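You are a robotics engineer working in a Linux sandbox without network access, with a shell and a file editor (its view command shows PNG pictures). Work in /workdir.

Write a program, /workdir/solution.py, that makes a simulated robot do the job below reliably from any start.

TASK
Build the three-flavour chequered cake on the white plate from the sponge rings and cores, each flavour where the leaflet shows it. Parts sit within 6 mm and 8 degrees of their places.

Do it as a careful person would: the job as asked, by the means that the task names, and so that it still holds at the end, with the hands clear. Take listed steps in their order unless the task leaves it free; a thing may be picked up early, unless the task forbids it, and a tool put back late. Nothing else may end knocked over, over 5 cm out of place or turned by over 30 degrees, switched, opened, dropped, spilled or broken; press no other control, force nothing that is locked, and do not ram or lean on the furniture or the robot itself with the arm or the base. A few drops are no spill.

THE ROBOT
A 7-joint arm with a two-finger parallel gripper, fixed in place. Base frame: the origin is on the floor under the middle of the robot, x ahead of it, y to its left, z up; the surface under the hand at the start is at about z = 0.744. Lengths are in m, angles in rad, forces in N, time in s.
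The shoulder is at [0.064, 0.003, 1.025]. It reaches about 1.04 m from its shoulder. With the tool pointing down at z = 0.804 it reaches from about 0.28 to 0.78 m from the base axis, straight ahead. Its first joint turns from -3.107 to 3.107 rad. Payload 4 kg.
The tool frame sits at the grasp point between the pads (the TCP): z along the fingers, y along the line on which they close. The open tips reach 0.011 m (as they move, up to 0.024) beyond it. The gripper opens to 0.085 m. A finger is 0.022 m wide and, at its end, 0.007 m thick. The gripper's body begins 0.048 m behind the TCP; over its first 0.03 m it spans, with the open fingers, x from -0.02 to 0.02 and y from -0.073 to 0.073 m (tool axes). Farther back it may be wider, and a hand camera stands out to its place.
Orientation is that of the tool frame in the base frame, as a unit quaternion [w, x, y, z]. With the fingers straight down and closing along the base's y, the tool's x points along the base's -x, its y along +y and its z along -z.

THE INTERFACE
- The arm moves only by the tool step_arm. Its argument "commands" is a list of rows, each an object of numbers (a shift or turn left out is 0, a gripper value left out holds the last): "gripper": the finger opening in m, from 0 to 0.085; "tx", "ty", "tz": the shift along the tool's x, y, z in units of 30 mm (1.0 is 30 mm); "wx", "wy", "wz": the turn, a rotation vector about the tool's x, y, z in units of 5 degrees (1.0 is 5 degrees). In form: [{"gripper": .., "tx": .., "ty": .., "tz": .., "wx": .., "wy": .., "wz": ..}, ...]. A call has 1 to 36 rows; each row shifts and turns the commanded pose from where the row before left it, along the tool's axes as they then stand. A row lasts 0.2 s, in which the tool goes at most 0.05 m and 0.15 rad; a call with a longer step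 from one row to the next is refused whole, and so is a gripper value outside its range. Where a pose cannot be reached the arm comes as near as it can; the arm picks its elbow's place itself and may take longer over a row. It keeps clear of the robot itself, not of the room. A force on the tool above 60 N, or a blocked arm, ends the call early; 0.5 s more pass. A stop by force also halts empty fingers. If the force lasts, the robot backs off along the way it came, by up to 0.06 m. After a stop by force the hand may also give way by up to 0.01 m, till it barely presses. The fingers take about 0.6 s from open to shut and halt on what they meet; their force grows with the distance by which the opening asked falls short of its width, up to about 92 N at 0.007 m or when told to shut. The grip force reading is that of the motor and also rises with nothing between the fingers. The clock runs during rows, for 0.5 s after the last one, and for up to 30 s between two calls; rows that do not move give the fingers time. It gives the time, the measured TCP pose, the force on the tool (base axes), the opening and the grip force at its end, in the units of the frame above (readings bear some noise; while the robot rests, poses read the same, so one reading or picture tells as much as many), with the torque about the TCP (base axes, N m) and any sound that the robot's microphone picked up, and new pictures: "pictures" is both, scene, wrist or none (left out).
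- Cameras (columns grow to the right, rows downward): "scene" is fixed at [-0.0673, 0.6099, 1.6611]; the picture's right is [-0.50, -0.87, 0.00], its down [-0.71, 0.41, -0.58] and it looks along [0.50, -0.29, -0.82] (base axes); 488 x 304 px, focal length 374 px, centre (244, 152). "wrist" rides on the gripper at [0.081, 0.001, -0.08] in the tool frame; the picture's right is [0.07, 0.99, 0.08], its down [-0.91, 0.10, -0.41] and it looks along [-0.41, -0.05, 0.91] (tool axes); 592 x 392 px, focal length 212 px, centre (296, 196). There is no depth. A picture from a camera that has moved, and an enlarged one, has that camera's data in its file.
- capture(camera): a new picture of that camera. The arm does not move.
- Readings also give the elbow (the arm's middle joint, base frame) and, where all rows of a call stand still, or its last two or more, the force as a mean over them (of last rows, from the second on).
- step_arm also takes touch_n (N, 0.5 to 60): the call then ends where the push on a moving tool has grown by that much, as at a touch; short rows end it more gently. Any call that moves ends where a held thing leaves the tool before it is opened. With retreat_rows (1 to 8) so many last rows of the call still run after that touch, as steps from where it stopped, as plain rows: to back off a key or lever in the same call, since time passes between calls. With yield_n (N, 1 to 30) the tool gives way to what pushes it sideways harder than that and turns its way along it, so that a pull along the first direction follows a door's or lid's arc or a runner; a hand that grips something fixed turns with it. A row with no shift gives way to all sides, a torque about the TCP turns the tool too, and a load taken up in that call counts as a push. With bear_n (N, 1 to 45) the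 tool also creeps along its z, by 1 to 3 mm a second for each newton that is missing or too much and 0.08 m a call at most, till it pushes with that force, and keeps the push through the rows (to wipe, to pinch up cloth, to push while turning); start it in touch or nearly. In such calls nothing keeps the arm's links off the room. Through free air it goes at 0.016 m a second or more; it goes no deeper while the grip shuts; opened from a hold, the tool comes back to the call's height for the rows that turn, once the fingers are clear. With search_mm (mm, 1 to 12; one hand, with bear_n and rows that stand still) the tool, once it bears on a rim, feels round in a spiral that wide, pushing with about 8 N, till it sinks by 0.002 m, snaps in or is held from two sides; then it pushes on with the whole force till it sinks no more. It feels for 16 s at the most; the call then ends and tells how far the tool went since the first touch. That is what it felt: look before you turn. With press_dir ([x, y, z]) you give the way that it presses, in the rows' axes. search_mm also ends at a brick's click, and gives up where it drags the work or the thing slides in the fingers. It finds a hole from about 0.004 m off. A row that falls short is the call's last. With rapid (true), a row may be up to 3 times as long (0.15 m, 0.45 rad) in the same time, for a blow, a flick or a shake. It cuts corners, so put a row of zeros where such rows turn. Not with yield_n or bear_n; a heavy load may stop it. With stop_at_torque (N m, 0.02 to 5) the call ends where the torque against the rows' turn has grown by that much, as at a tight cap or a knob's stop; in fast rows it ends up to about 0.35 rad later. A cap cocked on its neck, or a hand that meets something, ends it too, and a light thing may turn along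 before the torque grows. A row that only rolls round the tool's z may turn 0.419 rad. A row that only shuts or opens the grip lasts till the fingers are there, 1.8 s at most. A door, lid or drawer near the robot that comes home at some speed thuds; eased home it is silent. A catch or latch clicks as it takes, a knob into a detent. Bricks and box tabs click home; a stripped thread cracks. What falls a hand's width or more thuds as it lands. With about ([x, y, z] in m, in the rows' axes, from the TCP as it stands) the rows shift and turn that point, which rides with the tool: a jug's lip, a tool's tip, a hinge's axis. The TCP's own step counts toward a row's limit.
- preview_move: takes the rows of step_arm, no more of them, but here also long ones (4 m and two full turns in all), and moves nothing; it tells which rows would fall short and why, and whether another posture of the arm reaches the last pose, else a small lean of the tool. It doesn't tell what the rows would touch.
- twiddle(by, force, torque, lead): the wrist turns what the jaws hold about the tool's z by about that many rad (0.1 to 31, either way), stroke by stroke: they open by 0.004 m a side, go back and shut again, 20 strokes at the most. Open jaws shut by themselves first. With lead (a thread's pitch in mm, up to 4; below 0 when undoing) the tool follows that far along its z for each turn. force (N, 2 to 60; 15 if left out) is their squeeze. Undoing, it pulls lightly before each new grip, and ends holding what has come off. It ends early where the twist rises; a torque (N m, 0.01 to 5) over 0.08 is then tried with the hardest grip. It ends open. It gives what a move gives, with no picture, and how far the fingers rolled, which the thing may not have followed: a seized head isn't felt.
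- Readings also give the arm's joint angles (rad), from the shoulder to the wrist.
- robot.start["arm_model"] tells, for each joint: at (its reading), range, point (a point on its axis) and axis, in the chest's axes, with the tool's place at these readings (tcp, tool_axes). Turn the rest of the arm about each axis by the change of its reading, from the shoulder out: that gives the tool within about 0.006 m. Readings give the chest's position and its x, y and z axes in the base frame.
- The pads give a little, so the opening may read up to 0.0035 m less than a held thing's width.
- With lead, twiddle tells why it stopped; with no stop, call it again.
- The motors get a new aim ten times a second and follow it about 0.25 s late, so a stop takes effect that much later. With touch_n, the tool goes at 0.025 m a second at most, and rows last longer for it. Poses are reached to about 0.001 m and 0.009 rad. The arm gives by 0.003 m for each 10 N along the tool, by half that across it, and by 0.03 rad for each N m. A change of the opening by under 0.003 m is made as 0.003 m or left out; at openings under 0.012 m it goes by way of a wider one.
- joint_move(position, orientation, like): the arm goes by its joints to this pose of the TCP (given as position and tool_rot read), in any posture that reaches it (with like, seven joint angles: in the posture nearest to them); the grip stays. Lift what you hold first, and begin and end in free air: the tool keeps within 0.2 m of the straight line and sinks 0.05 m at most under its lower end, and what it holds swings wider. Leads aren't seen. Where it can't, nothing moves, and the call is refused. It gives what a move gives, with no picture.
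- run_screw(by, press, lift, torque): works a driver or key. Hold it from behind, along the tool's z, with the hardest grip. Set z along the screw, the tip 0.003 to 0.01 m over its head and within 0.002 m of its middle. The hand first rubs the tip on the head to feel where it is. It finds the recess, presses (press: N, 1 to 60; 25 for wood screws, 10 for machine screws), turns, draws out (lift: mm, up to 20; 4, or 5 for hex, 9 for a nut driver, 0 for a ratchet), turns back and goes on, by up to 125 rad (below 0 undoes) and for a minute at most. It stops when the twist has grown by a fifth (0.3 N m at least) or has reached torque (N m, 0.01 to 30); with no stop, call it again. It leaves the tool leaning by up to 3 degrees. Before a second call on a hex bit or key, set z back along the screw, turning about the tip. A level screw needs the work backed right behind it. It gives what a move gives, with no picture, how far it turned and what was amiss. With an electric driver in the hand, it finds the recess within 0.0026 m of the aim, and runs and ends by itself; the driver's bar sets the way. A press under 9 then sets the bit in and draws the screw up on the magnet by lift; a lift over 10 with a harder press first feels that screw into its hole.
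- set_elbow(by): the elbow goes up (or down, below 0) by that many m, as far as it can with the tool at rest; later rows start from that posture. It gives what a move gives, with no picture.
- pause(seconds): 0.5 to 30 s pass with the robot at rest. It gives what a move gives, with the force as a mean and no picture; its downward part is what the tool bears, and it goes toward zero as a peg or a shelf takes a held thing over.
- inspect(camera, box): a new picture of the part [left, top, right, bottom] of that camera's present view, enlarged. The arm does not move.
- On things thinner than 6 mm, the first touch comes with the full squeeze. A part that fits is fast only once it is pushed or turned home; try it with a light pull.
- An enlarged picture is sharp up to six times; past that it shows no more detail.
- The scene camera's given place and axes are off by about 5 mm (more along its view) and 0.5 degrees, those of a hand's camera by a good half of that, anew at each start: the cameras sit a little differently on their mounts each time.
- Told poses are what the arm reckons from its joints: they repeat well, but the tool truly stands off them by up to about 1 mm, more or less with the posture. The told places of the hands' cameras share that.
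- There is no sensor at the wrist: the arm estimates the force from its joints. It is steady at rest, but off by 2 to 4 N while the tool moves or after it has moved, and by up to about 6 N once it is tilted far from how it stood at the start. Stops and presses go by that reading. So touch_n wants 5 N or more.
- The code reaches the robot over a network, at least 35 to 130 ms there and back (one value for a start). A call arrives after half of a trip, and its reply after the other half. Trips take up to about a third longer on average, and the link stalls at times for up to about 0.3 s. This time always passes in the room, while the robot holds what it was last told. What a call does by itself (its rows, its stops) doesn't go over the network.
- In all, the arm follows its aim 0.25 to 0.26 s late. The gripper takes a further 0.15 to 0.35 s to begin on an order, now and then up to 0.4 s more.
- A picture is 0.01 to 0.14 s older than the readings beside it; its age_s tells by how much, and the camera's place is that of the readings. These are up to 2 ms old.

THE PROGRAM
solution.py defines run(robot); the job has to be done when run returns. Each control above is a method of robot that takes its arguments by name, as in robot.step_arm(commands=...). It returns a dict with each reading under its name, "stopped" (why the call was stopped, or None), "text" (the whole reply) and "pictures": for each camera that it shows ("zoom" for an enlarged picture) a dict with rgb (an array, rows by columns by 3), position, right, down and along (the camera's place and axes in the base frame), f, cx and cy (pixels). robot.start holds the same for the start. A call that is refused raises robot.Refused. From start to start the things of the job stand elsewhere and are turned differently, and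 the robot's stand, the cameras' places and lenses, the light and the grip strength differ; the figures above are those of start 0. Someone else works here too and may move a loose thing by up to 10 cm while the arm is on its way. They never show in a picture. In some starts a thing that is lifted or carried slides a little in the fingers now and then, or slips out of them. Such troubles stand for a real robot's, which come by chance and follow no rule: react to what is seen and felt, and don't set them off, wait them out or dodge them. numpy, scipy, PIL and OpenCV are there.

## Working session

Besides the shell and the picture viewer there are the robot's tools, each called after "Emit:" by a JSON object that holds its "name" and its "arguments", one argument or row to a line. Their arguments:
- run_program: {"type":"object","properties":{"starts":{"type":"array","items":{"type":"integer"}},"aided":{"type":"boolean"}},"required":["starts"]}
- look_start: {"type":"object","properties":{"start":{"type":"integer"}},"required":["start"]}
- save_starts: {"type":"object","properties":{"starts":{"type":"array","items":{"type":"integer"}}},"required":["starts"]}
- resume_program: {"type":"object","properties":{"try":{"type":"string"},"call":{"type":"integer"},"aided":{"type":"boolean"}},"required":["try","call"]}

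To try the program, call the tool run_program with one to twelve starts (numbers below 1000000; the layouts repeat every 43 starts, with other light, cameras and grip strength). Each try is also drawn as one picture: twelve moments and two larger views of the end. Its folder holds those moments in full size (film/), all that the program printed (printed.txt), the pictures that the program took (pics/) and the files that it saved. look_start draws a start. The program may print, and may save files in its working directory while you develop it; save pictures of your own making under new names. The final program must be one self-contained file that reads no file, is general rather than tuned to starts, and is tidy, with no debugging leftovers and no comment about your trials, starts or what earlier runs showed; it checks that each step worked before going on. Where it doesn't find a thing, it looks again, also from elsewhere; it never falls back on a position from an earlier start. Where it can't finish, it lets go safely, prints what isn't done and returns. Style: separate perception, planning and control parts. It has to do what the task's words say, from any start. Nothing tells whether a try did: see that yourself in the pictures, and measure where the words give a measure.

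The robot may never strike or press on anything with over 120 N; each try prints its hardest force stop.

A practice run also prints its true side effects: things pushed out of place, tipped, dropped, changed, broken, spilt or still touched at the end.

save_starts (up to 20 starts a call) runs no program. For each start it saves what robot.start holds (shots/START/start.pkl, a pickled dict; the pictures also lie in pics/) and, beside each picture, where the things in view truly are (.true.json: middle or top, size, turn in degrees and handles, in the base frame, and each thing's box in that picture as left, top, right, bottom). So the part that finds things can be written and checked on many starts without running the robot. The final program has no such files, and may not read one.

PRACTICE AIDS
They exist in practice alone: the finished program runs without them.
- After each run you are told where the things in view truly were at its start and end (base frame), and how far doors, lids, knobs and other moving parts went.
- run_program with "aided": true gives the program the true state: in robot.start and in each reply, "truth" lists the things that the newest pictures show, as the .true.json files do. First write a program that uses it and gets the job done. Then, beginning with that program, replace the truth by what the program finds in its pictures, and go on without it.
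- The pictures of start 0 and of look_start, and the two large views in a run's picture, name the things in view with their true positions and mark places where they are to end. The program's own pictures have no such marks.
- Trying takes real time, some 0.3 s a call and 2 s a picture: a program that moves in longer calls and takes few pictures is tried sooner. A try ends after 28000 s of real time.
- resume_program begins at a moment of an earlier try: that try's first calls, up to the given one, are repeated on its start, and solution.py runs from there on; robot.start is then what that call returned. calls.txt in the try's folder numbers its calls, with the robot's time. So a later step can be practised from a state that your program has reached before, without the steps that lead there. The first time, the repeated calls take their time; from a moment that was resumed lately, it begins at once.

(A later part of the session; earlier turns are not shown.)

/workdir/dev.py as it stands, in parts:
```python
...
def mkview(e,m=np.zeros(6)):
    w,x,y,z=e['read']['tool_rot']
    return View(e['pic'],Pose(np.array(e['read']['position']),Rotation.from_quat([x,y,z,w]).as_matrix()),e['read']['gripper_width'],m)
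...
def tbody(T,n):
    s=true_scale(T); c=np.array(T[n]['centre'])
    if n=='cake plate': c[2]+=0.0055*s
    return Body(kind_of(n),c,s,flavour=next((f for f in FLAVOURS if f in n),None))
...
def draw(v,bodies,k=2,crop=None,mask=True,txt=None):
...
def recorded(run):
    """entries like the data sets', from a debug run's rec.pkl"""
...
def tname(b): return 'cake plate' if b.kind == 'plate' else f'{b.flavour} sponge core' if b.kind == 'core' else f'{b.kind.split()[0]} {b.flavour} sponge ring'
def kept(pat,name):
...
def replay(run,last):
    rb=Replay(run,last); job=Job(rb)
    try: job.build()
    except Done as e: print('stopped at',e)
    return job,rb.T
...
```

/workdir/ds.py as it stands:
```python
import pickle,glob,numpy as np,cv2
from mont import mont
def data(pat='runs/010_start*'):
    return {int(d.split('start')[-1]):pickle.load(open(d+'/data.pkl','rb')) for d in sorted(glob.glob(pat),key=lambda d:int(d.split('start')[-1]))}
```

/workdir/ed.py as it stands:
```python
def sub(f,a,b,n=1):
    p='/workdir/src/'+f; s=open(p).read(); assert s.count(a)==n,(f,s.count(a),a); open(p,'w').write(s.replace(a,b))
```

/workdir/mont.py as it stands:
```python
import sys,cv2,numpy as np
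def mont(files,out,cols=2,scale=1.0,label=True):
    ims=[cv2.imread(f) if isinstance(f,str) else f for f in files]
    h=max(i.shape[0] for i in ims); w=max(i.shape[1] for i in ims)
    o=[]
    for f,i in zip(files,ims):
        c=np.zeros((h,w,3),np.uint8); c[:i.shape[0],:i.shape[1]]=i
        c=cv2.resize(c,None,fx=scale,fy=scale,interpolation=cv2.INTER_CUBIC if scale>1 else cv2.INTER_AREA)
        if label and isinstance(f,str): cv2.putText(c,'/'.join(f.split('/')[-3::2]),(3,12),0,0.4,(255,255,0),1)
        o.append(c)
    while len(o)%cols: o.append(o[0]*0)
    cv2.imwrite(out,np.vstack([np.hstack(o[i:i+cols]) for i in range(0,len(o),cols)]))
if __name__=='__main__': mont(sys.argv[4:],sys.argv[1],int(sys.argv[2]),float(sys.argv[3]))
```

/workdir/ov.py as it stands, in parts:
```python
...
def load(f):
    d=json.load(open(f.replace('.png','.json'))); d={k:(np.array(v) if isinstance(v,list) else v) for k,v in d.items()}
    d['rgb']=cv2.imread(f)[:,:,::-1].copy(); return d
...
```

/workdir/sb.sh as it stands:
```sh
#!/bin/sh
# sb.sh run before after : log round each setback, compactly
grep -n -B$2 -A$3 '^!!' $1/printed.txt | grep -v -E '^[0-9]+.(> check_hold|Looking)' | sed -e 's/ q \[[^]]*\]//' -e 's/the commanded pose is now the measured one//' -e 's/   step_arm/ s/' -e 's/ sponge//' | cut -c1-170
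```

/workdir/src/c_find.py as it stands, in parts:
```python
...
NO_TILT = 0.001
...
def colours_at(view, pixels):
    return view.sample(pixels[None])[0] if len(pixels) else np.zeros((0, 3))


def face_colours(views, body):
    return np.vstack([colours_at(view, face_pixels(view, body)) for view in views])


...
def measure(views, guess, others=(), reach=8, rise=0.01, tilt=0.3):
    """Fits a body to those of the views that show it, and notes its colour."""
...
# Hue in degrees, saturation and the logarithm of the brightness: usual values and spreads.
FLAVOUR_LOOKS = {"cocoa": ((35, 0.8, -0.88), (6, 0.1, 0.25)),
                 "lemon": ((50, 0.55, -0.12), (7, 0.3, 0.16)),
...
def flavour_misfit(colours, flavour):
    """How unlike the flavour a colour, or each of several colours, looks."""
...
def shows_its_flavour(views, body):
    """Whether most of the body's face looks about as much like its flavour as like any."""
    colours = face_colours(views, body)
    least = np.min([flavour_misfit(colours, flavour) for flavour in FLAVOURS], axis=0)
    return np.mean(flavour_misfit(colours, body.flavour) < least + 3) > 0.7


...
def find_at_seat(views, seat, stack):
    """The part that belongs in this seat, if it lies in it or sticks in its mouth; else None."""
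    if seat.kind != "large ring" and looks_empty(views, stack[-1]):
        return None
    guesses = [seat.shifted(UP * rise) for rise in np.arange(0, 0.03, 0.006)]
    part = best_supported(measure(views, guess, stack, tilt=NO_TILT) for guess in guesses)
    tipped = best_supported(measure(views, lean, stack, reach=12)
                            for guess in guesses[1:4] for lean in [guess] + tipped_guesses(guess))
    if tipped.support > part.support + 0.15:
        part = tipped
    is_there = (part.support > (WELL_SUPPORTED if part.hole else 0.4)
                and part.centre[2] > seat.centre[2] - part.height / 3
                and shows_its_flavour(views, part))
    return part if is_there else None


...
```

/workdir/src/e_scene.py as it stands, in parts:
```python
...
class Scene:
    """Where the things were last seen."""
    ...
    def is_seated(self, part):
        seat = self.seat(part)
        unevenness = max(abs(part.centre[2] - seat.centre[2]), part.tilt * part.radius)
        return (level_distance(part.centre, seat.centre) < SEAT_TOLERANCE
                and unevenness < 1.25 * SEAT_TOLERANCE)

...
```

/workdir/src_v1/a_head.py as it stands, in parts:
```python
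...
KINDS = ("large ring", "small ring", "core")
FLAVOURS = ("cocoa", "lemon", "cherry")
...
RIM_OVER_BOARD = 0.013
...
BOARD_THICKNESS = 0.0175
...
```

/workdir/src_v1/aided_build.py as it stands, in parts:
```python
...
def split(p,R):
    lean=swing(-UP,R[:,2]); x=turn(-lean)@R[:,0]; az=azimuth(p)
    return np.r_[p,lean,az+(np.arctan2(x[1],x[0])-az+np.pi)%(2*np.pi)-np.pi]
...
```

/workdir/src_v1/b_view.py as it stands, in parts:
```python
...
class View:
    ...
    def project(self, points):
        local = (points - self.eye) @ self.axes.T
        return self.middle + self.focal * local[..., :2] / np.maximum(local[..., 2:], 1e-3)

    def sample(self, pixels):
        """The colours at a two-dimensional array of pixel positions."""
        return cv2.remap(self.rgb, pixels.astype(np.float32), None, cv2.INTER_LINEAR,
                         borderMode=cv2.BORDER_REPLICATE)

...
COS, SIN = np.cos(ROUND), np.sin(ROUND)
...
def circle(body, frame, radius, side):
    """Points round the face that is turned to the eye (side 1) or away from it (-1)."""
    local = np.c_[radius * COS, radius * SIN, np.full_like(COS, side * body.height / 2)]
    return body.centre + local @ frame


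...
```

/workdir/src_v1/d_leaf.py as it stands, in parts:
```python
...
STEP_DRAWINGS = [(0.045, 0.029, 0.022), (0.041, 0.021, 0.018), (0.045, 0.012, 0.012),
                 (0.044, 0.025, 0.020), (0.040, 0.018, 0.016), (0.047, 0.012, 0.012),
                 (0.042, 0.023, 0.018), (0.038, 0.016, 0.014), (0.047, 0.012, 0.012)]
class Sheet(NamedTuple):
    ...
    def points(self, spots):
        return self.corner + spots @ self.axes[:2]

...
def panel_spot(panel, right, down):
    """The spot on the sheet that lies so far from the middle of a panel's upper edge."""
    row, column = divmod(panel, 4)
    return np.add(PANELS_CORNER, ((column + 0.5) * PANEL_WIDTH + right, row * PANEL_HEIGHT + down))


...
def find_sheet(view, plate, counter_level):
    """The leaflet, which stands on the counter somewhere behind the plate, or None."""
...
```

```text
                                                                                                                                                                                                                                                                                                                                                                                                                                                                                                                                                                                                                                                                                                                                                                                                                                                                                                                                                                                                                                                                                                                                                                                                                                                                                                                                                                                                                                                                                                                                                                                               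                                                                                                                                                                                                                                                                                                                                                                                                                                                                                                                                                                                                                                                                                                                                                                                                                                                                       
SUM 357s cpu 30 real 373 co t0 p20 | la t13 p5 | The cake is built. co,ch,le,ch,le,co,le,co,ch | TRUE xy<=2.0 z<=0.6 tilt<=0

start 500979: the program ran to its end; ended at 387 s after 232 calls; force stops 0; side effects: none; picture: runs/035_start500979/film.png
truly, at the start (base frame, m): cake plate middle [0.629, 0.02, 0.758], turned -94.0 degrees; large lemon sponge ring middle [0.683, 0.208, 0.763], turned 178.0 degrees; small cocoa sponge ring middle [0.512, -0.135, 0.763], turned -113.0 degrees; cherry sponge core middle [0.63, -0.314, 0.763], turned 22.0 degrees; large cocoa sponge ring middle [0.633, 0.384, 0.763], turned -99.0 degrees; small cherry sponge ring middle [0.487, 0.159, 0.763], turned 67.0 degrees; lemon sponge core middle [0.473, 0.079, 0.763], turned -122.0 degrees; large cherry sponge ring middle [0.664, -0.189, 0.763], turned 66.0 degrees; small lemon sponge ring middle [0.464, -0.329, 0.763], turned -56.0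 degrees; cocoa sponge core middle [0.453, -0.026, 0.763], turned 167.0 degrees; olive work board middle [0.593, 0.011, 0.742], turned -93.0 degrees; cake leaflet middle [0.904, 0.067, 0.866], turned -102.0 degrees
truly, at the end (base frame, m): cake plate middle [0.629, 0.02, 0.758], turned -94.0 degrees; large lemon sponge ring middle [0.63, 0.02, 0.772], turned 161.0 degrees; large cocoa sponge ring middle [0.629, 0.02, 0.796], turned -131.0 degrees; large cherry sponge ring middle [0.628, 0.021, 0.82], turned 86.0 degrees; small lemon sponge ring middle [0.628, 0.021, 0.82], turned -15.0 degrees; cocoa sponge core middle [0.628, 0.022, 0.82], turned 169.0 degrees; olive work board middle [0.593, 0.011, 0.742], turned -93.0 degrees
                                                                                                                                                                                                                                                                                                                                                                                                                                                                                                                                                                                                                                                                                                                                                                                                                                                                                                                                                                                                                                                                                                                                                                                                                                                                                                                                                                                                                                                                                                                                                                                                                                                                                                                   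                                                                                                                                                                                                                                                                                                                                                                                                                                                                                                                                                                                                                                                                                                                   
SUM 387s cpu 32 real 409 !362 stopped in row 6: the held thing left the tool;  | The cake is built. le,co,ch,co,ch,le,ch,le,co | TRUE xy<=3.0 z<=0.0 tilt<=0

start 518585: the program ran to its end; ended at 368 s after 231 calls; force stops 0; side effects: none; picture: runs/035_start518585/film.png
truly, at the start (base frame, m): cake plate middle [0.637, -0.089, 0.758], turned -97.0 degrees; large cherry sponge ring middle [0.508, 0.279, 0.759], turned -154.0 degrees; small lemon sponge ring middle [0.507, -0.294, 0.763], turned 36.0 degrees; cocoa sponge core middle [0.447, -0.046, 0.757], turned -148.0 degrees; large lemon sponge ring middle [0.714, 0.081, 0.763], turned 171.0 degrees; small cocoa sponge ring middle [0.527, -0.465, 0.757], turned -22.0 degrees; cherry sponge core middle [0.482, -0.162, 0.763], turned 55.0 degrees; large cocoa sponge ring middle [0.672, -0.274, 0.763], turned 179.0 degrees; small cherry sponge ring middle [0.53, 0.08, 0.763], turned -102.0 degrees; lemon sponge core middle [0.445, -0.372, 0.763], turned -54.0 degrees
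truly, at the end (base frame, m): cake plate middle [0.637, -0.089, 0.758], turned -97.0 degrees; large cherry sponge ring middle [0.636, -0.088, 0.773], turned 175.0 degrees; large lemon sponge ring middle [0.636, -0.089, 0.799], turned 155.0 degrees; large cocoa sponge ring middle [0.636, -0.088, 0.826], turned -166.0 degrees; small cherry sponge ring middle [0.636, -0.088, 0.826], turned -120.0 degrees; lemon sponge core middle [0.636, -0.088, 0.826], turned -19.0 degrees; olive work board middle [0.602, -0.081, 0.742], turned -95.0 degrees
                                                                                                                                                                                                                                                                                                                                                                                                                                                                                                                                                                                                                                                                                                                                                                                                                                                                                                                                                                                                                                                                                                                                                                                                                                                                                                                                                                                                                                                                                                                                                                                                                                                                                                                                                                                                                                                                                                                         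                                                                                                                                                                                                                                                                                                                                                                                                                                                                                                                                
SUM 368s cpu 30 real 386 la t10 p5 | co t35 p20 | sm t13 p5 | The cake is built. ch,le,co,le,co,ch,co,ch,le | TRUE xy<=2.2 z<=0.5 tilt<=0

start 826957: the program ran to its end; ended at 204 s after 95 calls; force stops 0; side effects: none; picture: runs/035_start826957/film.png
truly, at the start (base frame, m): cake plate middle [0.635, 0.124, 0.769], turned -97.0 degrees; large cocoa sponge ring middle [0.713, 0.354, 0.775], turned 174.0 degrees; small lemon sponge ring middle [0.428, -0.047, 0.775], turned 170.0 degrees; cherry sponge core middle [0.483, 0.085, 0.775], turned -64.0 degrees; large lemon sponge ring middle [0.508, 0.444, 0.775], turned 53.0 degrees; small cherry sponge ring middle [0.405, -0.172, 0.775], turned 168.0 degrees; cocoa sponge core middle [0.449, 0.213, 0.775], turned 138.0 degrees; large cherry sponge ring middle [0.655, -0.099, 0.775], turned -64.0 degrees; small cocoa sponge ring middle [0.455, 0.321, 0.775], turned 97.0 degrees; lemon sponge core middle [0.628, -0.227, 0.775], turned -93.0 degrees; olive work board middle [0.588, 0.139, 0.753], turned -96.0 degrees
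truly, at the end (base frame, m): cake plate middle [0.635, 0.124, 0.769], turned -97.0 degrees; large cocoa sponge ring middle [0.713, 0.354, 0.775], turned 174.0 degrees; small lemon sponge ring middle [0.428, -0.047, 0.775], turned 170.0 degrees; cherry sponge core middle [0.483, 0.085, 0.775], turned -64.0 degrees; large lemon sponge ring middle [0.508, 0.444, 0.775], turned 53.0 degrees; small cherry sponge ring middle [0.405, -0.172, 0.775], turned 168.0 degrees; cocoa sponge core middle [0.449, 0.213, 0.775], turned 138.0 degrees; large cherry sponge ring middle [0.655, -0.099, 0.775], turned -64.0 degrees; small cocoa sponge ring middle [0.455, 0.321, 0.775], turned 97.0 degrees; lemon sponge core middle [0.628, -0.227, 0.775], turned -93.0 degrees; olive work board middle [0.588, 0.139, 0.753], turned -96.0 degrees
                                                                                                                                                                                                                                                                                                                                                                                                                                                                                                                                                                                                                                                                                                                                                                                                                                                                                                                                                                                                                                                                                                                                                                                                                                                                                                                                                                                                                                                                                                                                                                                                                           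                                                                                                                                                                                                                                                                                                                                    
SUM 204s cpu 33 real 208 !63 the leaflet could not be read | !72 the leaflet could not be read | !84 the leaflet could not be read | !92 the leaflet could not be read | !103 the leaflet could not be read | !114 the leaflet could not be read | !124 the leaflet could not be read | !136 the leaflet could not be read | !147 the leaflet could not be read | !155 the leaflet could not be read | !167 the leaflet could not be read | !177 the leaflet could not be read | !191 the leaflet could not be read | !200 the leaflet could not be read | Not done: no part of the cake is built.  | TRUE xy<=374.9 z<=9.2 tilt<=0

start 445999: the program ran to its end; ended at 361 s after 231 calls; force stops 0; side effects: none; picture: runs/035_start445999/film.png
truly, at the start (base frame, m): cake plate middle [0.615, -0.075, 0.76], turned -111.0 degrees; large cherry sponge ring middle [0.54, 0.286, 0.765], turned 45.0 degrees; small lemon sponge ring middle [0.345, -0.357, 0.765], turned 27.0 degrees; cocoa sponge core middle [0.489, 0.028, 0.765], turned 9.0 degrees; large lemon sponge ring middle [0.688, 0.097, 0.765], turned -61.0 degrees; small cocoa sponge ring middle [0.525, 0.144, 0.765], turned -149.0 degrees; cherry sponge core middle [0.357, -0.165, 0.758], turned -123.0 degrees; large cocoa sponge ring middle [0.571, -0.246, 0.765], turned -134.0 degrees; small cherry sponge ring middle [0.456, -0.2, 0.765], turned 81.0 degrees; lemon sponge core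 middle [0.492, -0.381, 0.765], turned -170.0 degrees
truly, at the end (base frame, m): cake plate middle [0.615, -0.075, 0.76], turned -111.0 degrees; large cherry sponge ring middle [0.615, -0.075, 0.774], turned 6.0 degrees; large lemon sponge ring middle [0.615, -0.075, 0.798], turned -77.0 degrees; large cocoa sponge ring middle [0.617, -0.075, 0.822], turned -116.0 degrees; small cherry sponge ring middle [0.617, -0.075, 0.822], turned 100.0 degrees; lemon sponge core middle [0.617, -0.074, 0.822], turned -136.0 degrees; olive work board middle [0.56, -0.042, 0.744], turned -107.0 degrees
                                                                                                                                                                                                                                                                                                                                                                                                                                                                                                                                                                                                                                                                                                                                                                                                                                                                                                                                                                                                                                                                                                                                                                                                                                                                                                                                                                                                                                                                                                                                                                                                                                                                                                                                                                                                                                                                     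                                                                                                                                                                                                                                                                                                                                                                                                                                                                                                                                                                                                            
SUM 361s cpu 31 real 392 co t38 p30 | The cake is built. ch,le,co,le,co,ch,co,ch,le | TRUE xy<=2.2 z<=0.3 tilt<=0

start 584174: the program ran to its end; ended at 382 s after 231 calls; force stops 0; side effects: none; picture: runs/035_start584174/film.png
truly, at the start (base frame, m): cake plate middle [0.679, 0.18, 0.767], turned -98.0 degrees; large lemon sponge ring middle [0.679, 0.366, 0.773], turned 117.0 degrees; small cherry sponge ring middle [0.475, 0.305, 0.773], turned -102.0 degrees; cocoa sponge core middle [0.527, 0.15, 0.773], turned 44.0 degrees; large cherry sponge ring middle [0.532, 0.548, 0.773], turned 172.0 degrees; small cocoa sponge ring middle [0.504, -0.034, 0.773], turned -124.0 degrees; lemon sponge core middle [0.492, 0.083, 0.773], turned 45.0 degrees; large cocoa sponge ring middle [0.664, -0.032, 0.773], turned -58.0 degrees; small lemon sponge ring middle [0.533, -0.17, 0.773], turned 115.0 degrees; cherry sponge core middle [0.683, -0.188, 0.773], turned -174.0 degrees; olive work board middle [0.625, 0.167, 0.75], turned -92.0 degrees; cake leaflet middle [0.94, 0.192, 0.874], turned -87.0 degrees
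truly, at the end (base frame, m): cake plate middle [0.679, 0.18, 0.767], turned -98.0 degrees; large lemon sponge ring middle [0.678, 0.179, 0.783], turned 102.0 degrees; large cherry sponge ring middle [0.679, 0.179, 0.81], turned 138.0 degrees; large cocoa sponge ring middle [0.677, 0.179, 0.837], turned -39.0 degrees; small lemon sponge ring middle [0.677, 0.179, 0.837], turned 151.0 degrees; cherry sponge core middle [0.678, 0.179, 0.837], turned -144.0 degrees; olive work board middle [0.625, 0.167, 0.75], turned -92.0 degrees
                                                                                                                                                                                                                                                                                                                                                                                                                                                                                                                                                                                                                                                                                                                                                                                                                                                                                                                                                                                                                                                                                                                                                                                                                                                                                                                                                                                                                                                                                                                                                                                                                                                                                                                                                                                                                                                                                                                                    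                                                                                                                                                                                                                                                                                                                                                                                                                                                                                                                                                          
SUM 382s cpu 47 real 418 The cake is built. le,ch,co,ch,co,le,co,le,ch | TRUE xy<=2.2 z<=0.5 tilt<=0

start 595344: the program ran to its end; ended at 369 s after 231 calls; force stops 0; side effects: none; picture: runs/035_start595344/film.png
truly, at the start (base frame, m): cake plate middle [0.624, 0.223, 0.771], turned -86.0 degrees; large lemon sponge ring middle [0.587, 0.416, 0.776], turned -8.0 degrees; small cherry sponge ring middle [0.433, 0.324, 0.776], turned 8.0 degrees; cocoa sponge core middle [0.676, -0.084, 0.776], turned -57.0 degrees; large cherry sponge ring middle [0.672, 0.035, 0.776], turned 81.0 degrees; small cocoa sponge ring middle [0.476, 0.084, 0.776], turned -70.0 degrees; lemon sponge core middle [0.449, 0.226, 0.776], turned 123.0 degrees; large cocoa sponge ring middle [0.391, 0.565, 0.776], turned -142.0 degrees; small lemon sponge ring middle [0.587, -0.126, 0.776], turned 64.0 degrees; cherry sponge core middle [0.455, 0.168, 0.776], turned -57.0 degrees; olive work board middle [0.576, 0.223, 0.755], turned -76.0 degrees
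truly, at the end (base frame, m): cake plate middle [0.624, 0.223, 0.771], turned -86.0 degrees; large lemon sponge ring middle [0.624, 0.222, 0.785], turned -25.0 degrees; large cherry sponge ring middle [0.623, 0.221, 0.811], turned 100.0 degrees; large cocoa sponge ring middle [0.623, 0.222, 0.836], turned -180.0 degrees; small lemon sponge ring middle [0.624, 0.222, 0.836], turned 99.0 degrees; cherry sponge core middle [0.624, 0.221, 0.836], turned -59.0 degrees; olive work board middle [0.576, 0.223, 0.755], turned -76.0 degrees
                                                                                                                                                                                                                                                                                                                                                                                                                                                                                                                                                                                                                                                                                                                                                                                                                                                                                                                                                                                                                                                                                                                                                                                                                                                                                                                                                                                                                                                                                                                                                                                                                                                                                                                                                                                                                                                                                                                                  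                                                                                                                                                                                                                                                                                                                                                                                                                                                                                                                                                            
SUM 369s cpu 29 real 376 The cake is built. le,ch,co,ch,co,le,co,le,ch | TRUE xy<=2.2 z<=0.6 tilt<=0

start 682737: the program ran to its end; ended at 414 s after 265 calls; force stops 0; side effects: none; picture: runs/035_start682737/film.png
truly, at the start (base frame, m): cake plate middle [0.684, -0.067, 0.764], turned -104.0 degrees; large lemon sponge ring middle [0.721, 0.123, 0.77], turned 26.0 degrees; small cocoa sponge ring middle [0.585, 0.114, 0.77], turned -157.0 degrees; cherry sponge core middle [0.578, -0.422, 0.77], turned 54.0 degrees; large cocoa sponge ring middle [0.629, -0.237, 0.77], turned 22.0 degrees; small cherry sponge ring middle [0.469, -0.38, 0.77], turned 158.0 degrees; lemon sponge core middle [0.54, 0.002, 0.77], turned -154.0 degrees; large cherry sponge ring middle [0.613, 0.301, 0.77], turned -172.0 degrees; small lemon sponge ring middle [0.444, -0.15, 0.77], turned 131.0 degrees; cocoa sponge core middle [0.585, -0.346, 0.77], turned -174.0 degrees; olive work board middle [0.625, -0.054, 0.748], turned -106.0 degrees
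truly, at the end (base frame, m): cake plate middle [0.703, 0.003, 0.764], turned -104.0 degrees; large lemon sponge ring middle [0.703, 0.003, 0.78], turned 17.0 degrees; large cocoa sponge ring middle [0.704, 0.004, 0.806], turned 45.0 degrees; large cherry sponge ring middle [0.703, 0.003, 0.833], turned 160.0 degrees; small lemon sponge ring middle [0.703, 0.003, 0.833], turned 152.0 degrees; cocoa sponge core middle [0.704, 0.003, 0.833], turned -139.0 degrees; olive work board middle [0.625, -0.054, 0.748], turned -106.0 degrees
                                                                                                                                                                                                                                                                                                                                                                                                                                                                                                                                                                                                                                                                                                                                                                                                                                                                                                                                                                                                                                                                                                                                                                                                                                                                                                                                                                                                                                                                                                                                                                                                                                                                                                                                                                                                                                                                                                                                  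                                                                                                                                                                                                                                                                                                                                                                                                                                                                                                       
SUM 414s cpu 37 real 437 !92 the lemon large ring does not sit in its place | The cake is built. le,co,ch,co,ch,le,ch,le,co | TRUE xy<=2.2 z<=0.9 tilt<=0

start 278479: the program ran to its end; ended at 369 s after 231 calls; force stops 0; side effects: none; picture: runs/035_start278479/film.png
truly, at the start (base frame, m): cake plate middle [0.708, -0.19, 0.766], turned -112.0 degrees; large cherry sponge ring middle [0.666, 0.197, 0.771], turned -57.0 degrees; small lemon sponge ring middle [0.484, -0.334, 0.77], turned -77.0 degrees; cocoa sponge core middle [0.548, -0.083, 0.771], turned -113.0 degrees; large lemon sponge ring middle [0.687, -0.361, 0.771], turned -79.0 degrees; small cocoa sponge ring middle [0.561, -0.538, 0.768], turned 93.0 degrees; cherry sponge core middle [0.529, -0.196, 0.771], turned 130.0 degrees; large cocoa sponge ring middle [0.783, 0.008, 0.771], turned 128.0 degrees; small cherry sponge ring middle [0.609, 0.021, 0.771], turned 86.0 degrees; lemon sponge core middle [0.682, -0.509, 0.771], turned 76.0 degrees
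truly, at the end (base frame, m): cake plate middle [0.708, -0.19, 0.766], turned -112.0 degrees; large cherry sponge ring middle [0.708, -0.189, 0.78], turned -91.0 degrees; large lemon sponge ring middle [0.708, -0.19, 0.806], turned -66.0 degrees; large cocoa sponge ring middle [0.708, -0.19, 0.832], turned 111.0 degrees; small cherry sponge ring middle [0.709, -0.19, 0.832], turned 67.0 degrees; lemon sponge core middle [0.708, -0.191, 0.832], turned 102.0 degrees
                                                                                                                                                                                                                                                                                                                                                                                                                                                                                                                                                                                                                                                                                                                                                                                                                                                                                                                                                                                                                                                                                                                                                                                                                                                                                                                                                                                                                                                                                                                                                                                                                                                                                                                                                                                                                                                                                                                                                                                                      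                                                                                                                                                                                                                                                                                                                                                                                                                                                   
SUM 369s cpu 29 real 388 sm t22 p0 | sm t19 p20 | co t0 p20 | The cake is built. ch,le,co,le,co,ch,co,ch,le | TRUE xy<=1.4 z<=0.8 tilt<=0

start 249235: the program ran to its end; ended at 386 s after 244 calls; force stops 0; side effects: none; picture: runs/035_start249235/film.png
truly, at the start (base frame, m): cake plate middle [0.681, 0.077, 0.771], turned -98.0 degrees; large lemon sponge ring middle [0.697, 0.395, 0.776], turned 81.0 degrees; small cocoa sponge ring middle [0.588, 0.225, 0.776], turned 8.0 degrees; cherry sponge core middle [0.475, 0.028, 0.768], turned 57.0 degrees; large cocoa sponge ring middle [0.661, -0.123, 0.776], turned 170.0 degrees; small cherry sponge ring middle [0.501, -0.26, 0.776], turned -48.0 degrees; lemon sponge core middle [0.68, -0.338, 0.759], turned -73.0 degrees; large cherry sponge ring middle [0.74, 0.246, 0.776], turned -148.0 degrees; small lemon sponge ring middle [0.512, -0.102, 0.776], turned 138.0 degrees; cocoa sponge core middle [0.531, 0.139, 0.776], turned -67.0 degrees
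truly, at the end (base frame, m): cake plate middle [0.681, 0.077, 0.771], turned -98.0 degrees; large lemon sponge ring middle [0.68, 0.077, 0.785], turned 56.0 degrees; large cocoa sponge ring middle [0.68, 0.077, 0.811], turned -171.0 degrees; large cherry sponge ring middle [0.681, 0.077, 0.836], turned -160.0 degrees; small lemon sponge ring middle [0.681, 0.077, 0.836], turned 158.0 degrees; cocoa sponge core middle [0.681, 0.077, 0.836], turned -83.0 degrees; olive work board middle [0.644, 0.058, 0.755], turned -98.0 degrees
                                                                                                                                                                                                                                                                                                                                                                                                                                                                                                                                                                                                                                                                                                                                                                                                                                                                                                                                                                                                                                                                                                                                                                                                                                                                                                                                                                                                                                                                                                                                                                                                                                                                                                                                                                                                                                                                                                                                    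                                                                                                                                                                                                                                                                                                                                                                                                                                                                                                    
SUM 386s cpu 33 real 403 co t28 p5 | !335 the cocoa core is not where it was | The cake is built. le,co,ch,co,ch,le,ch,le,co | TRUE xy<=2.2 z<=0.9 tilt<=0
```

```bash
cd /workdir && export OMP_NUM_THREADS=1 OPENBLAS_NUM_THREADS=1; ./sb.sh runs/035_start486314 48 12 | grep -v " s [0-9]\| pause\|^[0-9]*-  [a-z]* .*err" | head -34; echo; ./sb.sh runs/035_start682737 48 0 | grep -v " s [0-9]\| pause\|^[0-9]*-  [a-z]* .*err"| head -30; grep -A1 "^< survey" runs/035_start{486314,682737}/printed.txt; cat > t1.py <<'E'
from dev import *
job,T=replay('runs/035_start826957',24); sc=job.scene; L=recorded('runs/035_start826957'); ims=[]
for e in L[8:13]:
    v=mkview(e,job.arm.mount_error); sh=find_sheet(v,sc.plate,sc.board_level-BOARD_THICKNESS); print(e['tag'],sh); ims.append(draw(v,[],1,mask=False))
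mont(ims[:2],'/tmp/a.png',2)
E
python3 t1.py
```

```text
33-   pic 20
35-   joint_move 0 84.8 [0.5202, 0.05, 1.1494] w 0.0853 0.1 F [0.5, -0.4, 1.3] 
36-< read_leaflet 1.3s (0.9047250151634216, ['cocoa', 'cherry', 'lemon', 'cherry', 'lemon', 'cocoa', 'lemon', 'cocoa', 'cherry'])
37-> fetch [('large ring', 'cocoa')]
39-   pic 24
41-   pic 26
42-< plan_grasp 0.3s large cocoa ring err [-0.5 -0.2 -0. ] sup 0.85 tilt 0/0 lean 0 twist 0 pitch 0
44-   pic 28
45-> grasp []
51-   pic 34
53-< check_hold 0.0s large cocoa ring err [-0.   0.2 -0.7] sup 0.92 tilt 0/1 in hand [-0.4  0.  14.9]
54-> deliver []
56-   pic 36
58-< check_hold 0.0s large cocoa ring err [-0.  -0.5 -0.1] sup 0.88 tilt 0/1 in hand [-0.4  0.2 14.8]
59-< find_stack 0.2s [-14.6  53.9  -0. ]
61-   pic 38
63-< check_hold 0.0s large cocoa ring err [-0.7 -0.1  0.2] sup 0.87 tilt 0/0 in hand [-0.5  0.2 14.6]
64-< find_stack 0.0s [-0.3  0.2 -0. ]
65-> put []
71-> check_seat []
72-> look_at_cake []
74-   pic 45
76-   pic 47
77-< find_stack 0.0s [-0.5 -0.  -0. ]
78-< look_at_cake 0.1s layer off [0. 0. 0.] plate cake plate err [-0.4  0.1  1.1] sup 0.98 tilt 1/0
79-< find_at_seat 0.8s None
80-< check_seat 0.8s False
81:!! the cocoa large ring does not sit in its place
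83-> back_off []
85-> search [('large ring', 'cocoa')]
86-> check_seat []
87-> look_at_cake []
89-   pic 50
91-   pic 52

31-> read_leaflet []
33-   pic 20
35-   joint_move 0 59.1 [0.52, 0.0499, 1.1498] w 0.0853 0.1 F [-0.2, -0.3, -0.8] 
36-< read_leaflet 1.3s (0.8201963901519775, ['lemon', 'cocoa', 'cherry', 'cocoa', 'cherry', 'lemon', 'cherry', 'lemon', 'cocoa'])
37-> fetch [('large ring', 'lemon')]
39-   pic 24
41-   pic 26
42-< plan_grasp 0.2s large lemon ring err [0.1 0.3 0.5] sup 0.92 tilt 0/0 lean 0 twist 0 pitch 0
44-   pic 28
45-> grasp []
51-   pic 34
53-< check_hold 0.0s large lemon ring err [0.3 0.3 0.3] sup 0.88 tilt 0/0 in hand [-0.3 -0.2 10.5]
54-> deliver []
56-   pic 36
58-< check_hold 0.0s large lemon ring err [0.4 0.2 0. ] sup 0.86 tilt 0/0 in hand [-0.2 -0.2 10.2]
59-< find_stack 0.0s [-0.4  0.2  0. ]
60-> put []
66-> check_seat []
67-> look_at_cake []
69-   pic 43
71-   pic 45
72-< find_stack 0.2s [19.4 69.7  0. ]
73-< look_at_cake 0.2s layer off [0. 0. 0.] plate cake plate err [0.7 0.3 1.2] sup 0.98 tilt 0/0
74-< find_at_seat 0.8s None
75-< check_seat 1.0s False
76:!! the lemon large ring does not sit in its place
runs/035_start486314/printed.txt:< survey 31.0s scale 0.9200
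runs/035_start486314/printed.txt-  cake plate err [-1.1  0.1  1.1] sup 0.98 tilt 1/0
--
runs/035_start682737/printed.txt:< survey 11.8s scale 1.0582
runs/035_start682737/printed.txt-  cake plate err [0.6 0.3 1.2] sup 0.98 tilt 0/0
Looking again: the leaflet could not be read.
stopped at (25, 'capture')
20 Sheet(corner=array([0.95826691, 0.33793154, 1.01064649]), heading=-0.020000000000000004, match=0.8772380948066711)
25 Sheet(corner=array([0.9583363 , 0.33789639, 1.01064649]), heading=-0.020000000000000004, match=0.8754769563674927)
30 Sheet(corner=array([0.95826631, 0.33789761, 1.01064649]), heading=-0.020000000000000004, match=0.8754858374595642)
35 Sheet(corner=array([0.95840629, 0.33789516, 1.01064649]), heading=-0.020000000000000004, match=0.8676414489746094)
42 Sheet(corner=array([0.9612269 , 0.33791823, 1.00889725]), heading=-0.020000000000000004, match=0.8653677105903625)
```

View /tmp/a.png

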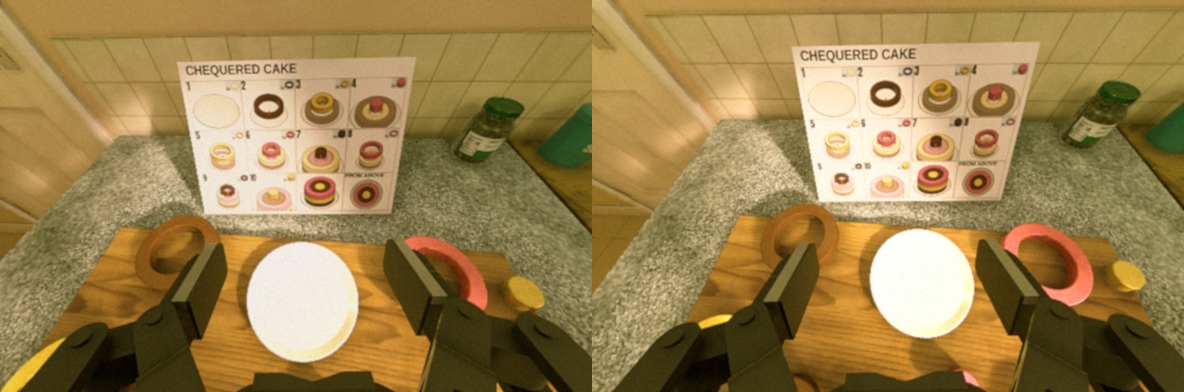

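```bash
cd /workdir && export OMP_NUM_THREADS=1 OPENBLAS_NUM_THREADS=1; cat > t1.py <<'E'
from dev import *
ims=[]
for pat,n in (('runs/035_start486314',2),('runs/035_start682737',3)):
  for i,(d,V,(seat,stack),T) in enumerate(kept(pat,'find_at_seat')):
    if i>=n: break
    b=measure(V,seat[0],stack,tilt=NO_TILT); c=face_colours(V,b)
    print(d,[v.tag for v in V],round(b.support,2),b.colour.round(),[np.percentile(flavour_misfit(c,f),[30,50,70]).round(1) for f in FLAVOURS],shows_its_flavour(V,b))
    if i==0: ims+=[draw(v,[b],1,mask=False)[:260] for v in V]
mont(ims,'/tmp/a.png',2)
E
python3 t1.py;  ./sb.sh runs/035_start682737 0 70 | grep -v " s [0-9]\| pause\|^[0-9]*-  [a-z]* .*err\|pic"| head -24
cat > leafs.py <<'E'
from dev import *
R=[]; seen=set()
for d in sorted(glob.glob('runs/0*/rec.pkl')):
    d=d[:-8]; s=d.split('start')[1]
    if s in seen: continue
    lines=open(d+'/printed.txt').read().split('\n')
    if '> read_leaflet []' not in lines: continue
    seen.add(s); L=recorded(d); D={e['tag']:e for e in L}
    rec=[eval(l[l.index('['):l.index(']')+1]) for l in lines if l.startswith('< read_leaflet')] or [['cocoa','lemon','cherry','lemon','cherry','cocoa','cherry','cocoa','lemon']]
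    for i in [i for i,l in enumerate(lines) if l.startswith('> read_leaflet')][:5]:
        t=int(next(l for l in lines[i:] if l.startswith('   pic')).split()[1]); v=mkview(D[t]); p=tbody(D[t]['truth'],'cake plate')
        sh=find_sheet(v,p,p.centre[2]-RIM_OVER_BOARD-BOARD_THICKNESS); v.rgb=v.rgb.astype('u1'); R.append((s,v,sh,rec[0]))
pickle.dump(R,open('/tmp/leafs.pkl','wb')); print(len(R),sorted(round(r[2].match,2) for r in R)[:6])
E
python3 leafs.py
```

```text
035_start486314 [45, 47] 0.79 [178. 106.  46.] [array([ 2.2,  6.2, 10.4]), array([12.7, 13.3, 17.6]), array([ 6.2,  8.8, 15.3])] False
035_start486314 [50, 52] 0.79 [184. 110.  48.] [array([ 3.2,  6.9, 11.5]), array([12.5, 13.2, 15.5]), array([ 6.1,  8.4, 13.4])] False
035_start682737 [43, 45] 0.1 [211. 205. 151.] [array([25.8, 35. , 47.3]), array([1.5, 1.9, 2.6]), array([ 7. ,  8.6, 17.5])] True
035_start682737 [48, 50] 0.12 [211. 198. 156.] [array([26.1, 37.2, 42.7]), array([1.4, 1.7, 2.9]), array([ 6.6,  8.3, 14.1])] True
035_start682737 [77, 79] 0.86 [214. 190. 104.] [array([18.2, 20. , 23.1]), array([0.2, 0.4, 0.6]), array([20.5, 21.4, 22.2])] True
76:!! the lemon large ring does not sit in its place
78-> back_off []
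80-> search [('large ring', 'lemon')]
81-> check_seat []
82-> look_at_cake []
87-< find_stack 0.0s [-0.1 -0.1  0. ]
88-< look_at_cake 0.1s layer off [0. 0. 0.] plate cake plate err [0.5 0.2 1.2] sup 0.98 tilt 0/0
89-< find_at_seat 0.9s None
90-< check_seat 0.9s False
91-> look_over_board []
98-< find_stack 0.0s [0.6 0.2 0. ]
99-< look_over_board 1.7s cake plate err [1.1 0.4 1.2] sup 0.98 tilt 0/0
108-> fetch [('large ring', 'lemon')]
113-< plan_grasp 0.2s large lemon ring err [ 0.6 -0.4  0.3] sup 0.92 tilt 0/0 lean 0 twist 0 pitch 0
116-> grasp []
124-< check_hold 0.0s large lemon ring err [0.4 0.2 0.4] sup 0.86 tilt 0/0 in hand [-0.1 -0.4  9.9]
125-> deliver []
129-< check_hold 0.0s large lemon ring err [ 0.3 -0.3 -0.3] sup 0.85 tilt 0/0 in hand [-0.1 -0.2  9.8]
130-< find_stack 0.0s [-0.7 -0.1  0. ]
131-> put []
137-> check_seat []
138-> look_at_cake []
143-< find_stack 0.0s [ 0.2  0.  -0. ]
144-< look_at_cake 0.1s layer off [0. 0. 0.] plate cake plate err [0.6 0.3 1.2] sup 0.98 tilt 0/0Traceback (most recent call last):
  File "/workdir/leafs.py", line 11, in <module>
    t=int(next(l for l in lines[i:] if l.startswith('   pic')).split()[1]); v=mkview(D[t]); p=tbody(D[t]['truth'],'cake plate')
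                                                                                     ~^^^
KeyError: 20
```

View /tmp/a.png

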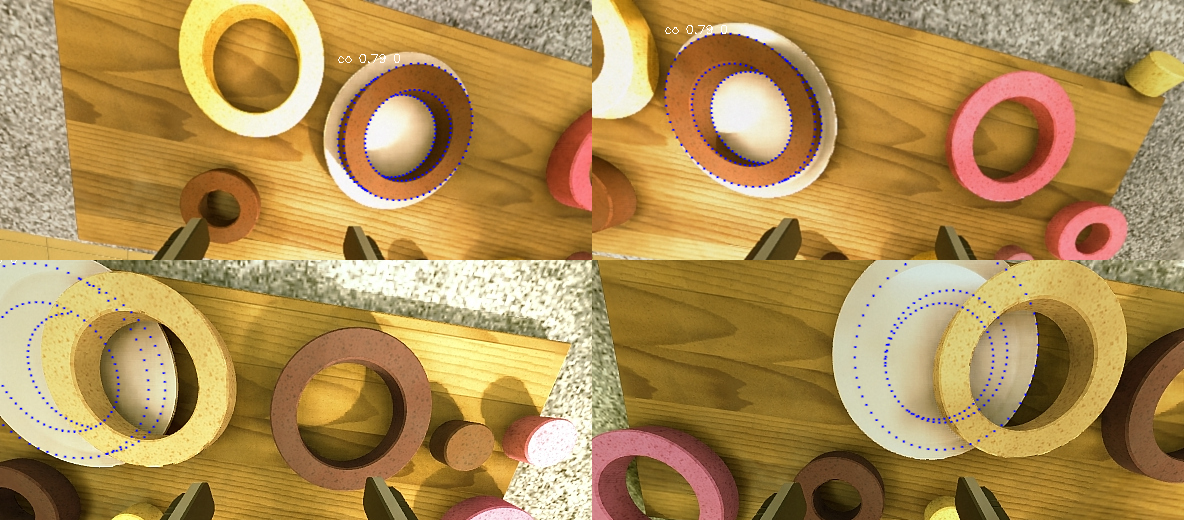

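```bash
cd /workdir && export OMP_NUM_THREADS=1 OPENBLAS_NUM_THREADS=1; sed -i "s/if s in seen: continue/if s in seen or d[5:8] in ('015','017','023'): continue/" leafs.py; cat > t1.py <<'E'
import dev
from dev import *
sf=shows_its_flavour; dev.shows_its_flavour=lambda *a: True
P=[];N=[]
for pat in ('runs/018_*','runs/027_*','runs/035_*'):
  for d,V,(seat,stack),T in kept(pat,'find_at_seat'):
    b=seat[0]; t=tbody(T,tname(b))
    if np.linalg.norm(t.centre-b.centre)>0.004: continue
    p=measure(V,b,stack,tilt=NO_TILT); P.append((b.kind,p.support,sf(V,p)))
    if b.kind=='core' and len(stack)<9:
        sc=Scene(stack[0]); sc.cake=stack[1:]+[b]; nx=sc.seat(replace(b,kind='large ring',flavour=stack[-1].flavour))
        f=find_at_seat(V,nx,sc.stack); N.append(f and (round(f.support,2),round((f.centre-nx.centre)[2]*1e3),round(np.degrees(f.tilt)),bool(sc.is_seated(f)),bool(sf(V,f))))
for k in KINDS: print(k,np.percentile([p[1] for p in P if p[0]==k],[0,2,10,50]).round(2),[round(p[1],2) for p in P if p[0]==k and not p[2]])
print(len(N),[n for n in N if n])
E
(python3 t1.py > /tmp/o1 2>&1 & python3 leafs.py; wait); cat /tmp/o1
```

```text
large ring [0.6  0.69 0.79 0.86] [0.79, 0.79, 0.82, 0.81, 0.83, 0.76, 0.79, 0.82, 0.79, 0.82, 0.8, 0.75, 0.83, 0.81]
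small ring [0.62 0.63 0.7  0.82] []
core [0.47 0.54 0.64 0.83] []
46 []Traceback (most recent call last):
  File "/workdir/leafs.py", line 11, in <module>
    t=int(next(l for l in lines[i:] if l.startswith('   pic')).split()[1]); v=mkview(D[t]); p=tbody(D[t]['truth'],'cake plate')
                                                                                     ~^^^
KeyError: 20
```

```bash
cd /workdir && export OMP_NUM_THREADS=1 OPENBLAS_NUM_THREADS=1; sed -i "s/d\[5:8\] in ('015','017','023')/d[5:8]<'016' or d[5:8] in ('017','023')/" leafs.py; cat > t1.py <<'E'
import dev
from dev import *
sf=shows_its_flavour; dev.shows_its_flavour=lambda *a: True
for pat in ('runs/019_*','runs/020_*','runs/021_*','runs/024_*'):
  for d,V,(seat,stack),T in kept(pat,'find_at_seat'):
    b=seat[0]; t=tbody(T,tname(b))
    if np.linalg.norm(t.centre-b.centre)<0.004: continue
    f=find_at_seat(V,b,stack)
    if f and (np.linalg.norm(f.centre-t.centre)>.005 or not sf(V,f)): print(d,V[0].tag,b.name,round(f.support,2),((f.centre-b.centre)*1e3).round(),((t.centre-b.centre)*1e3).round(),round(np.degrees(f.tilt)),sf(V,f))
E
(python3 t1.py > /tmp/o1 2>&1 & python3 leafs.py; wait); cat /tmp/o1
```

```text
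64 [0.82, 0.86, 0.87, 0.87, 0.88, 0.88]
```

```bash
cd /workdir && export OMP_NUM_THREADS=1 OPENBLAS_NUM_THREADS=1; python3 - <<'E'
from ed import sub
sub('c_find.py','and shows_its_flavour(views, part))','and (part.support > 0.65 or shows_its_flavour(views, part)))')
sub('c_find.py','((35, 0.8, -0.88), (6, 0.1, 0.25))','((34, 0.8, -0.85), (6.5, 0.1, 0.28))')
E
cat > t1.py <<'E'
from dev import *
R=pickle.load(open('/tmp/leafs.pkl','rb')); X=[]
for s,v,sheet,rec in R:
    v.rgb=v.rgb.astype('f4')
    for step,(down,hw,hh) in enumerate(STEP_DRAWINGS):
        spots=panel_spot(step+1,0,down)+0.78*np.c_[hw*COS,hh*SIN]; c=np.median(colours_at(v,v.project(sheet.points(spots))),0)
        spots=panel_spot(step+1,0,0.045)+np.c_[0.044*COS,0.036*SIN]; p=np.percentile(colours_at(v,v.project(sheet.points(spots))),75,axis=0)
        X.append((s,step,rec[step],c,p))
    if s=='826957' and len([x for x in X if x[0]==s])==9:
        sp=np.dstack(np.meshgrid(np.arange(0,.42,.0007),np.arange(0,.302,.0007))); flat=v.sample(v.project(sheet.points(sp)))[...,::-1].astype('u1')
        for x in X[-9:]: print(x[1:3],x[3].round(),x[4].round())
pickle.dump(X,open('/tmp/leafcols.pkl','wb'))
im=np.full((flat.shape[0],800,3),60,'u1')
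for s,st,f,c,p in X:
    r,g,b=c/p; col=dict(cocoa=(255,160,60),lemon=(0,255,255),cherry=(80,80,255))[f]
    cv2.circle(im,(int(r*350),int(420-g/r*380)),4 if s=='826957' else 1,col); cv2.circle(im,(450+int((g-b)/r*450),int(420-(r-g)/r*650)),4 if s=='826957' else 1,col)
cv2.imwrite('/tmp/a.png',np.hstack([flat,im]))
for f in FLAVOURS:
  for k in range(3):
    a=np.array([[c[0]/p[0],c[1]/p[1]/(c[0]/p[0]),c[2]/p[2]/(c[0]/p[0])] for s,st,g,c,p in X if g==f and st//3==k]); print(f,k,a.mean(0).round(2),a.std(0).round(2),a.min(0).round(2),a.max(0).round(2))
E
python3 t1.py
```

```text
(0, 'cocoa') [92. 55. 20.] [233. 212. 183.]
(1, 'lemon') [164. 119.  36.] [199. 167. 128.]
(2, 'cherry') [134.  64.  38.] [197. 164. 126.]
(3, 'lemon') [230. 196. 114.] [240. 230. 213.]
(4, 'cherry') [208. 113.  96.] [240. 226. 208.]
(5, 'cocoa') [86. 48. 16.] [225. 195. 157.]
(6, 'cherry') [126.  57.  34.] [200. 166. 128.]
(7, 'cocoa') [145.  93.  55.] [241. 231. 216.]
(8, 'lemon') [236. 189. 101.] [242. 230. 213.]
cocoa 0 [0.38 0.7  0.22] [0.05 0.05 0.08] [0.3  0.61 0.03] [0.56 0.83 0.38]
cocoa 1 [0.37 0.7  0.22] [0.04 0.05 0.08] [0.29 0.6  0.02] [0.54 0.82 0.42]
cocoa 2 [0.37 0.71 0.24] [0.09 0.05 0.11] [0.29 0.6  0.02] [0.7  0.83 0.45]
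lemon 0 [0.86 0.87 0.32] [0.07 0.04 0.08] [0.72 0.78 0.11] [1.   0.97 0.51]
lemon 1 [0.83 0.85 0.33] [0.07 0.04 0.11] [0.69 0.78 0.12] [0.98 0.95 0.63]
lemon 2 [0.85 0.87 0.37] [0.07 0.04 0.09] [0.7  0.77 0.07] [1.   0.96 0.55]
cherry 0 [0.79 0.55 0.45] [0.07 0.04 0.06] [0.67 0.46 0.28] [0.98 0.63 0.56]
cherry 1 [0.75 0.55 0.42] [0.08 0.04 0.07] [0.6  0.44 0.22] [0.98 0.63 0.54]
cherry 2 [0.73 0.57 0.42] [0.07 0.04 0.08] [0.59 0.47 0.21] [0.95 0.66 0.54]
```

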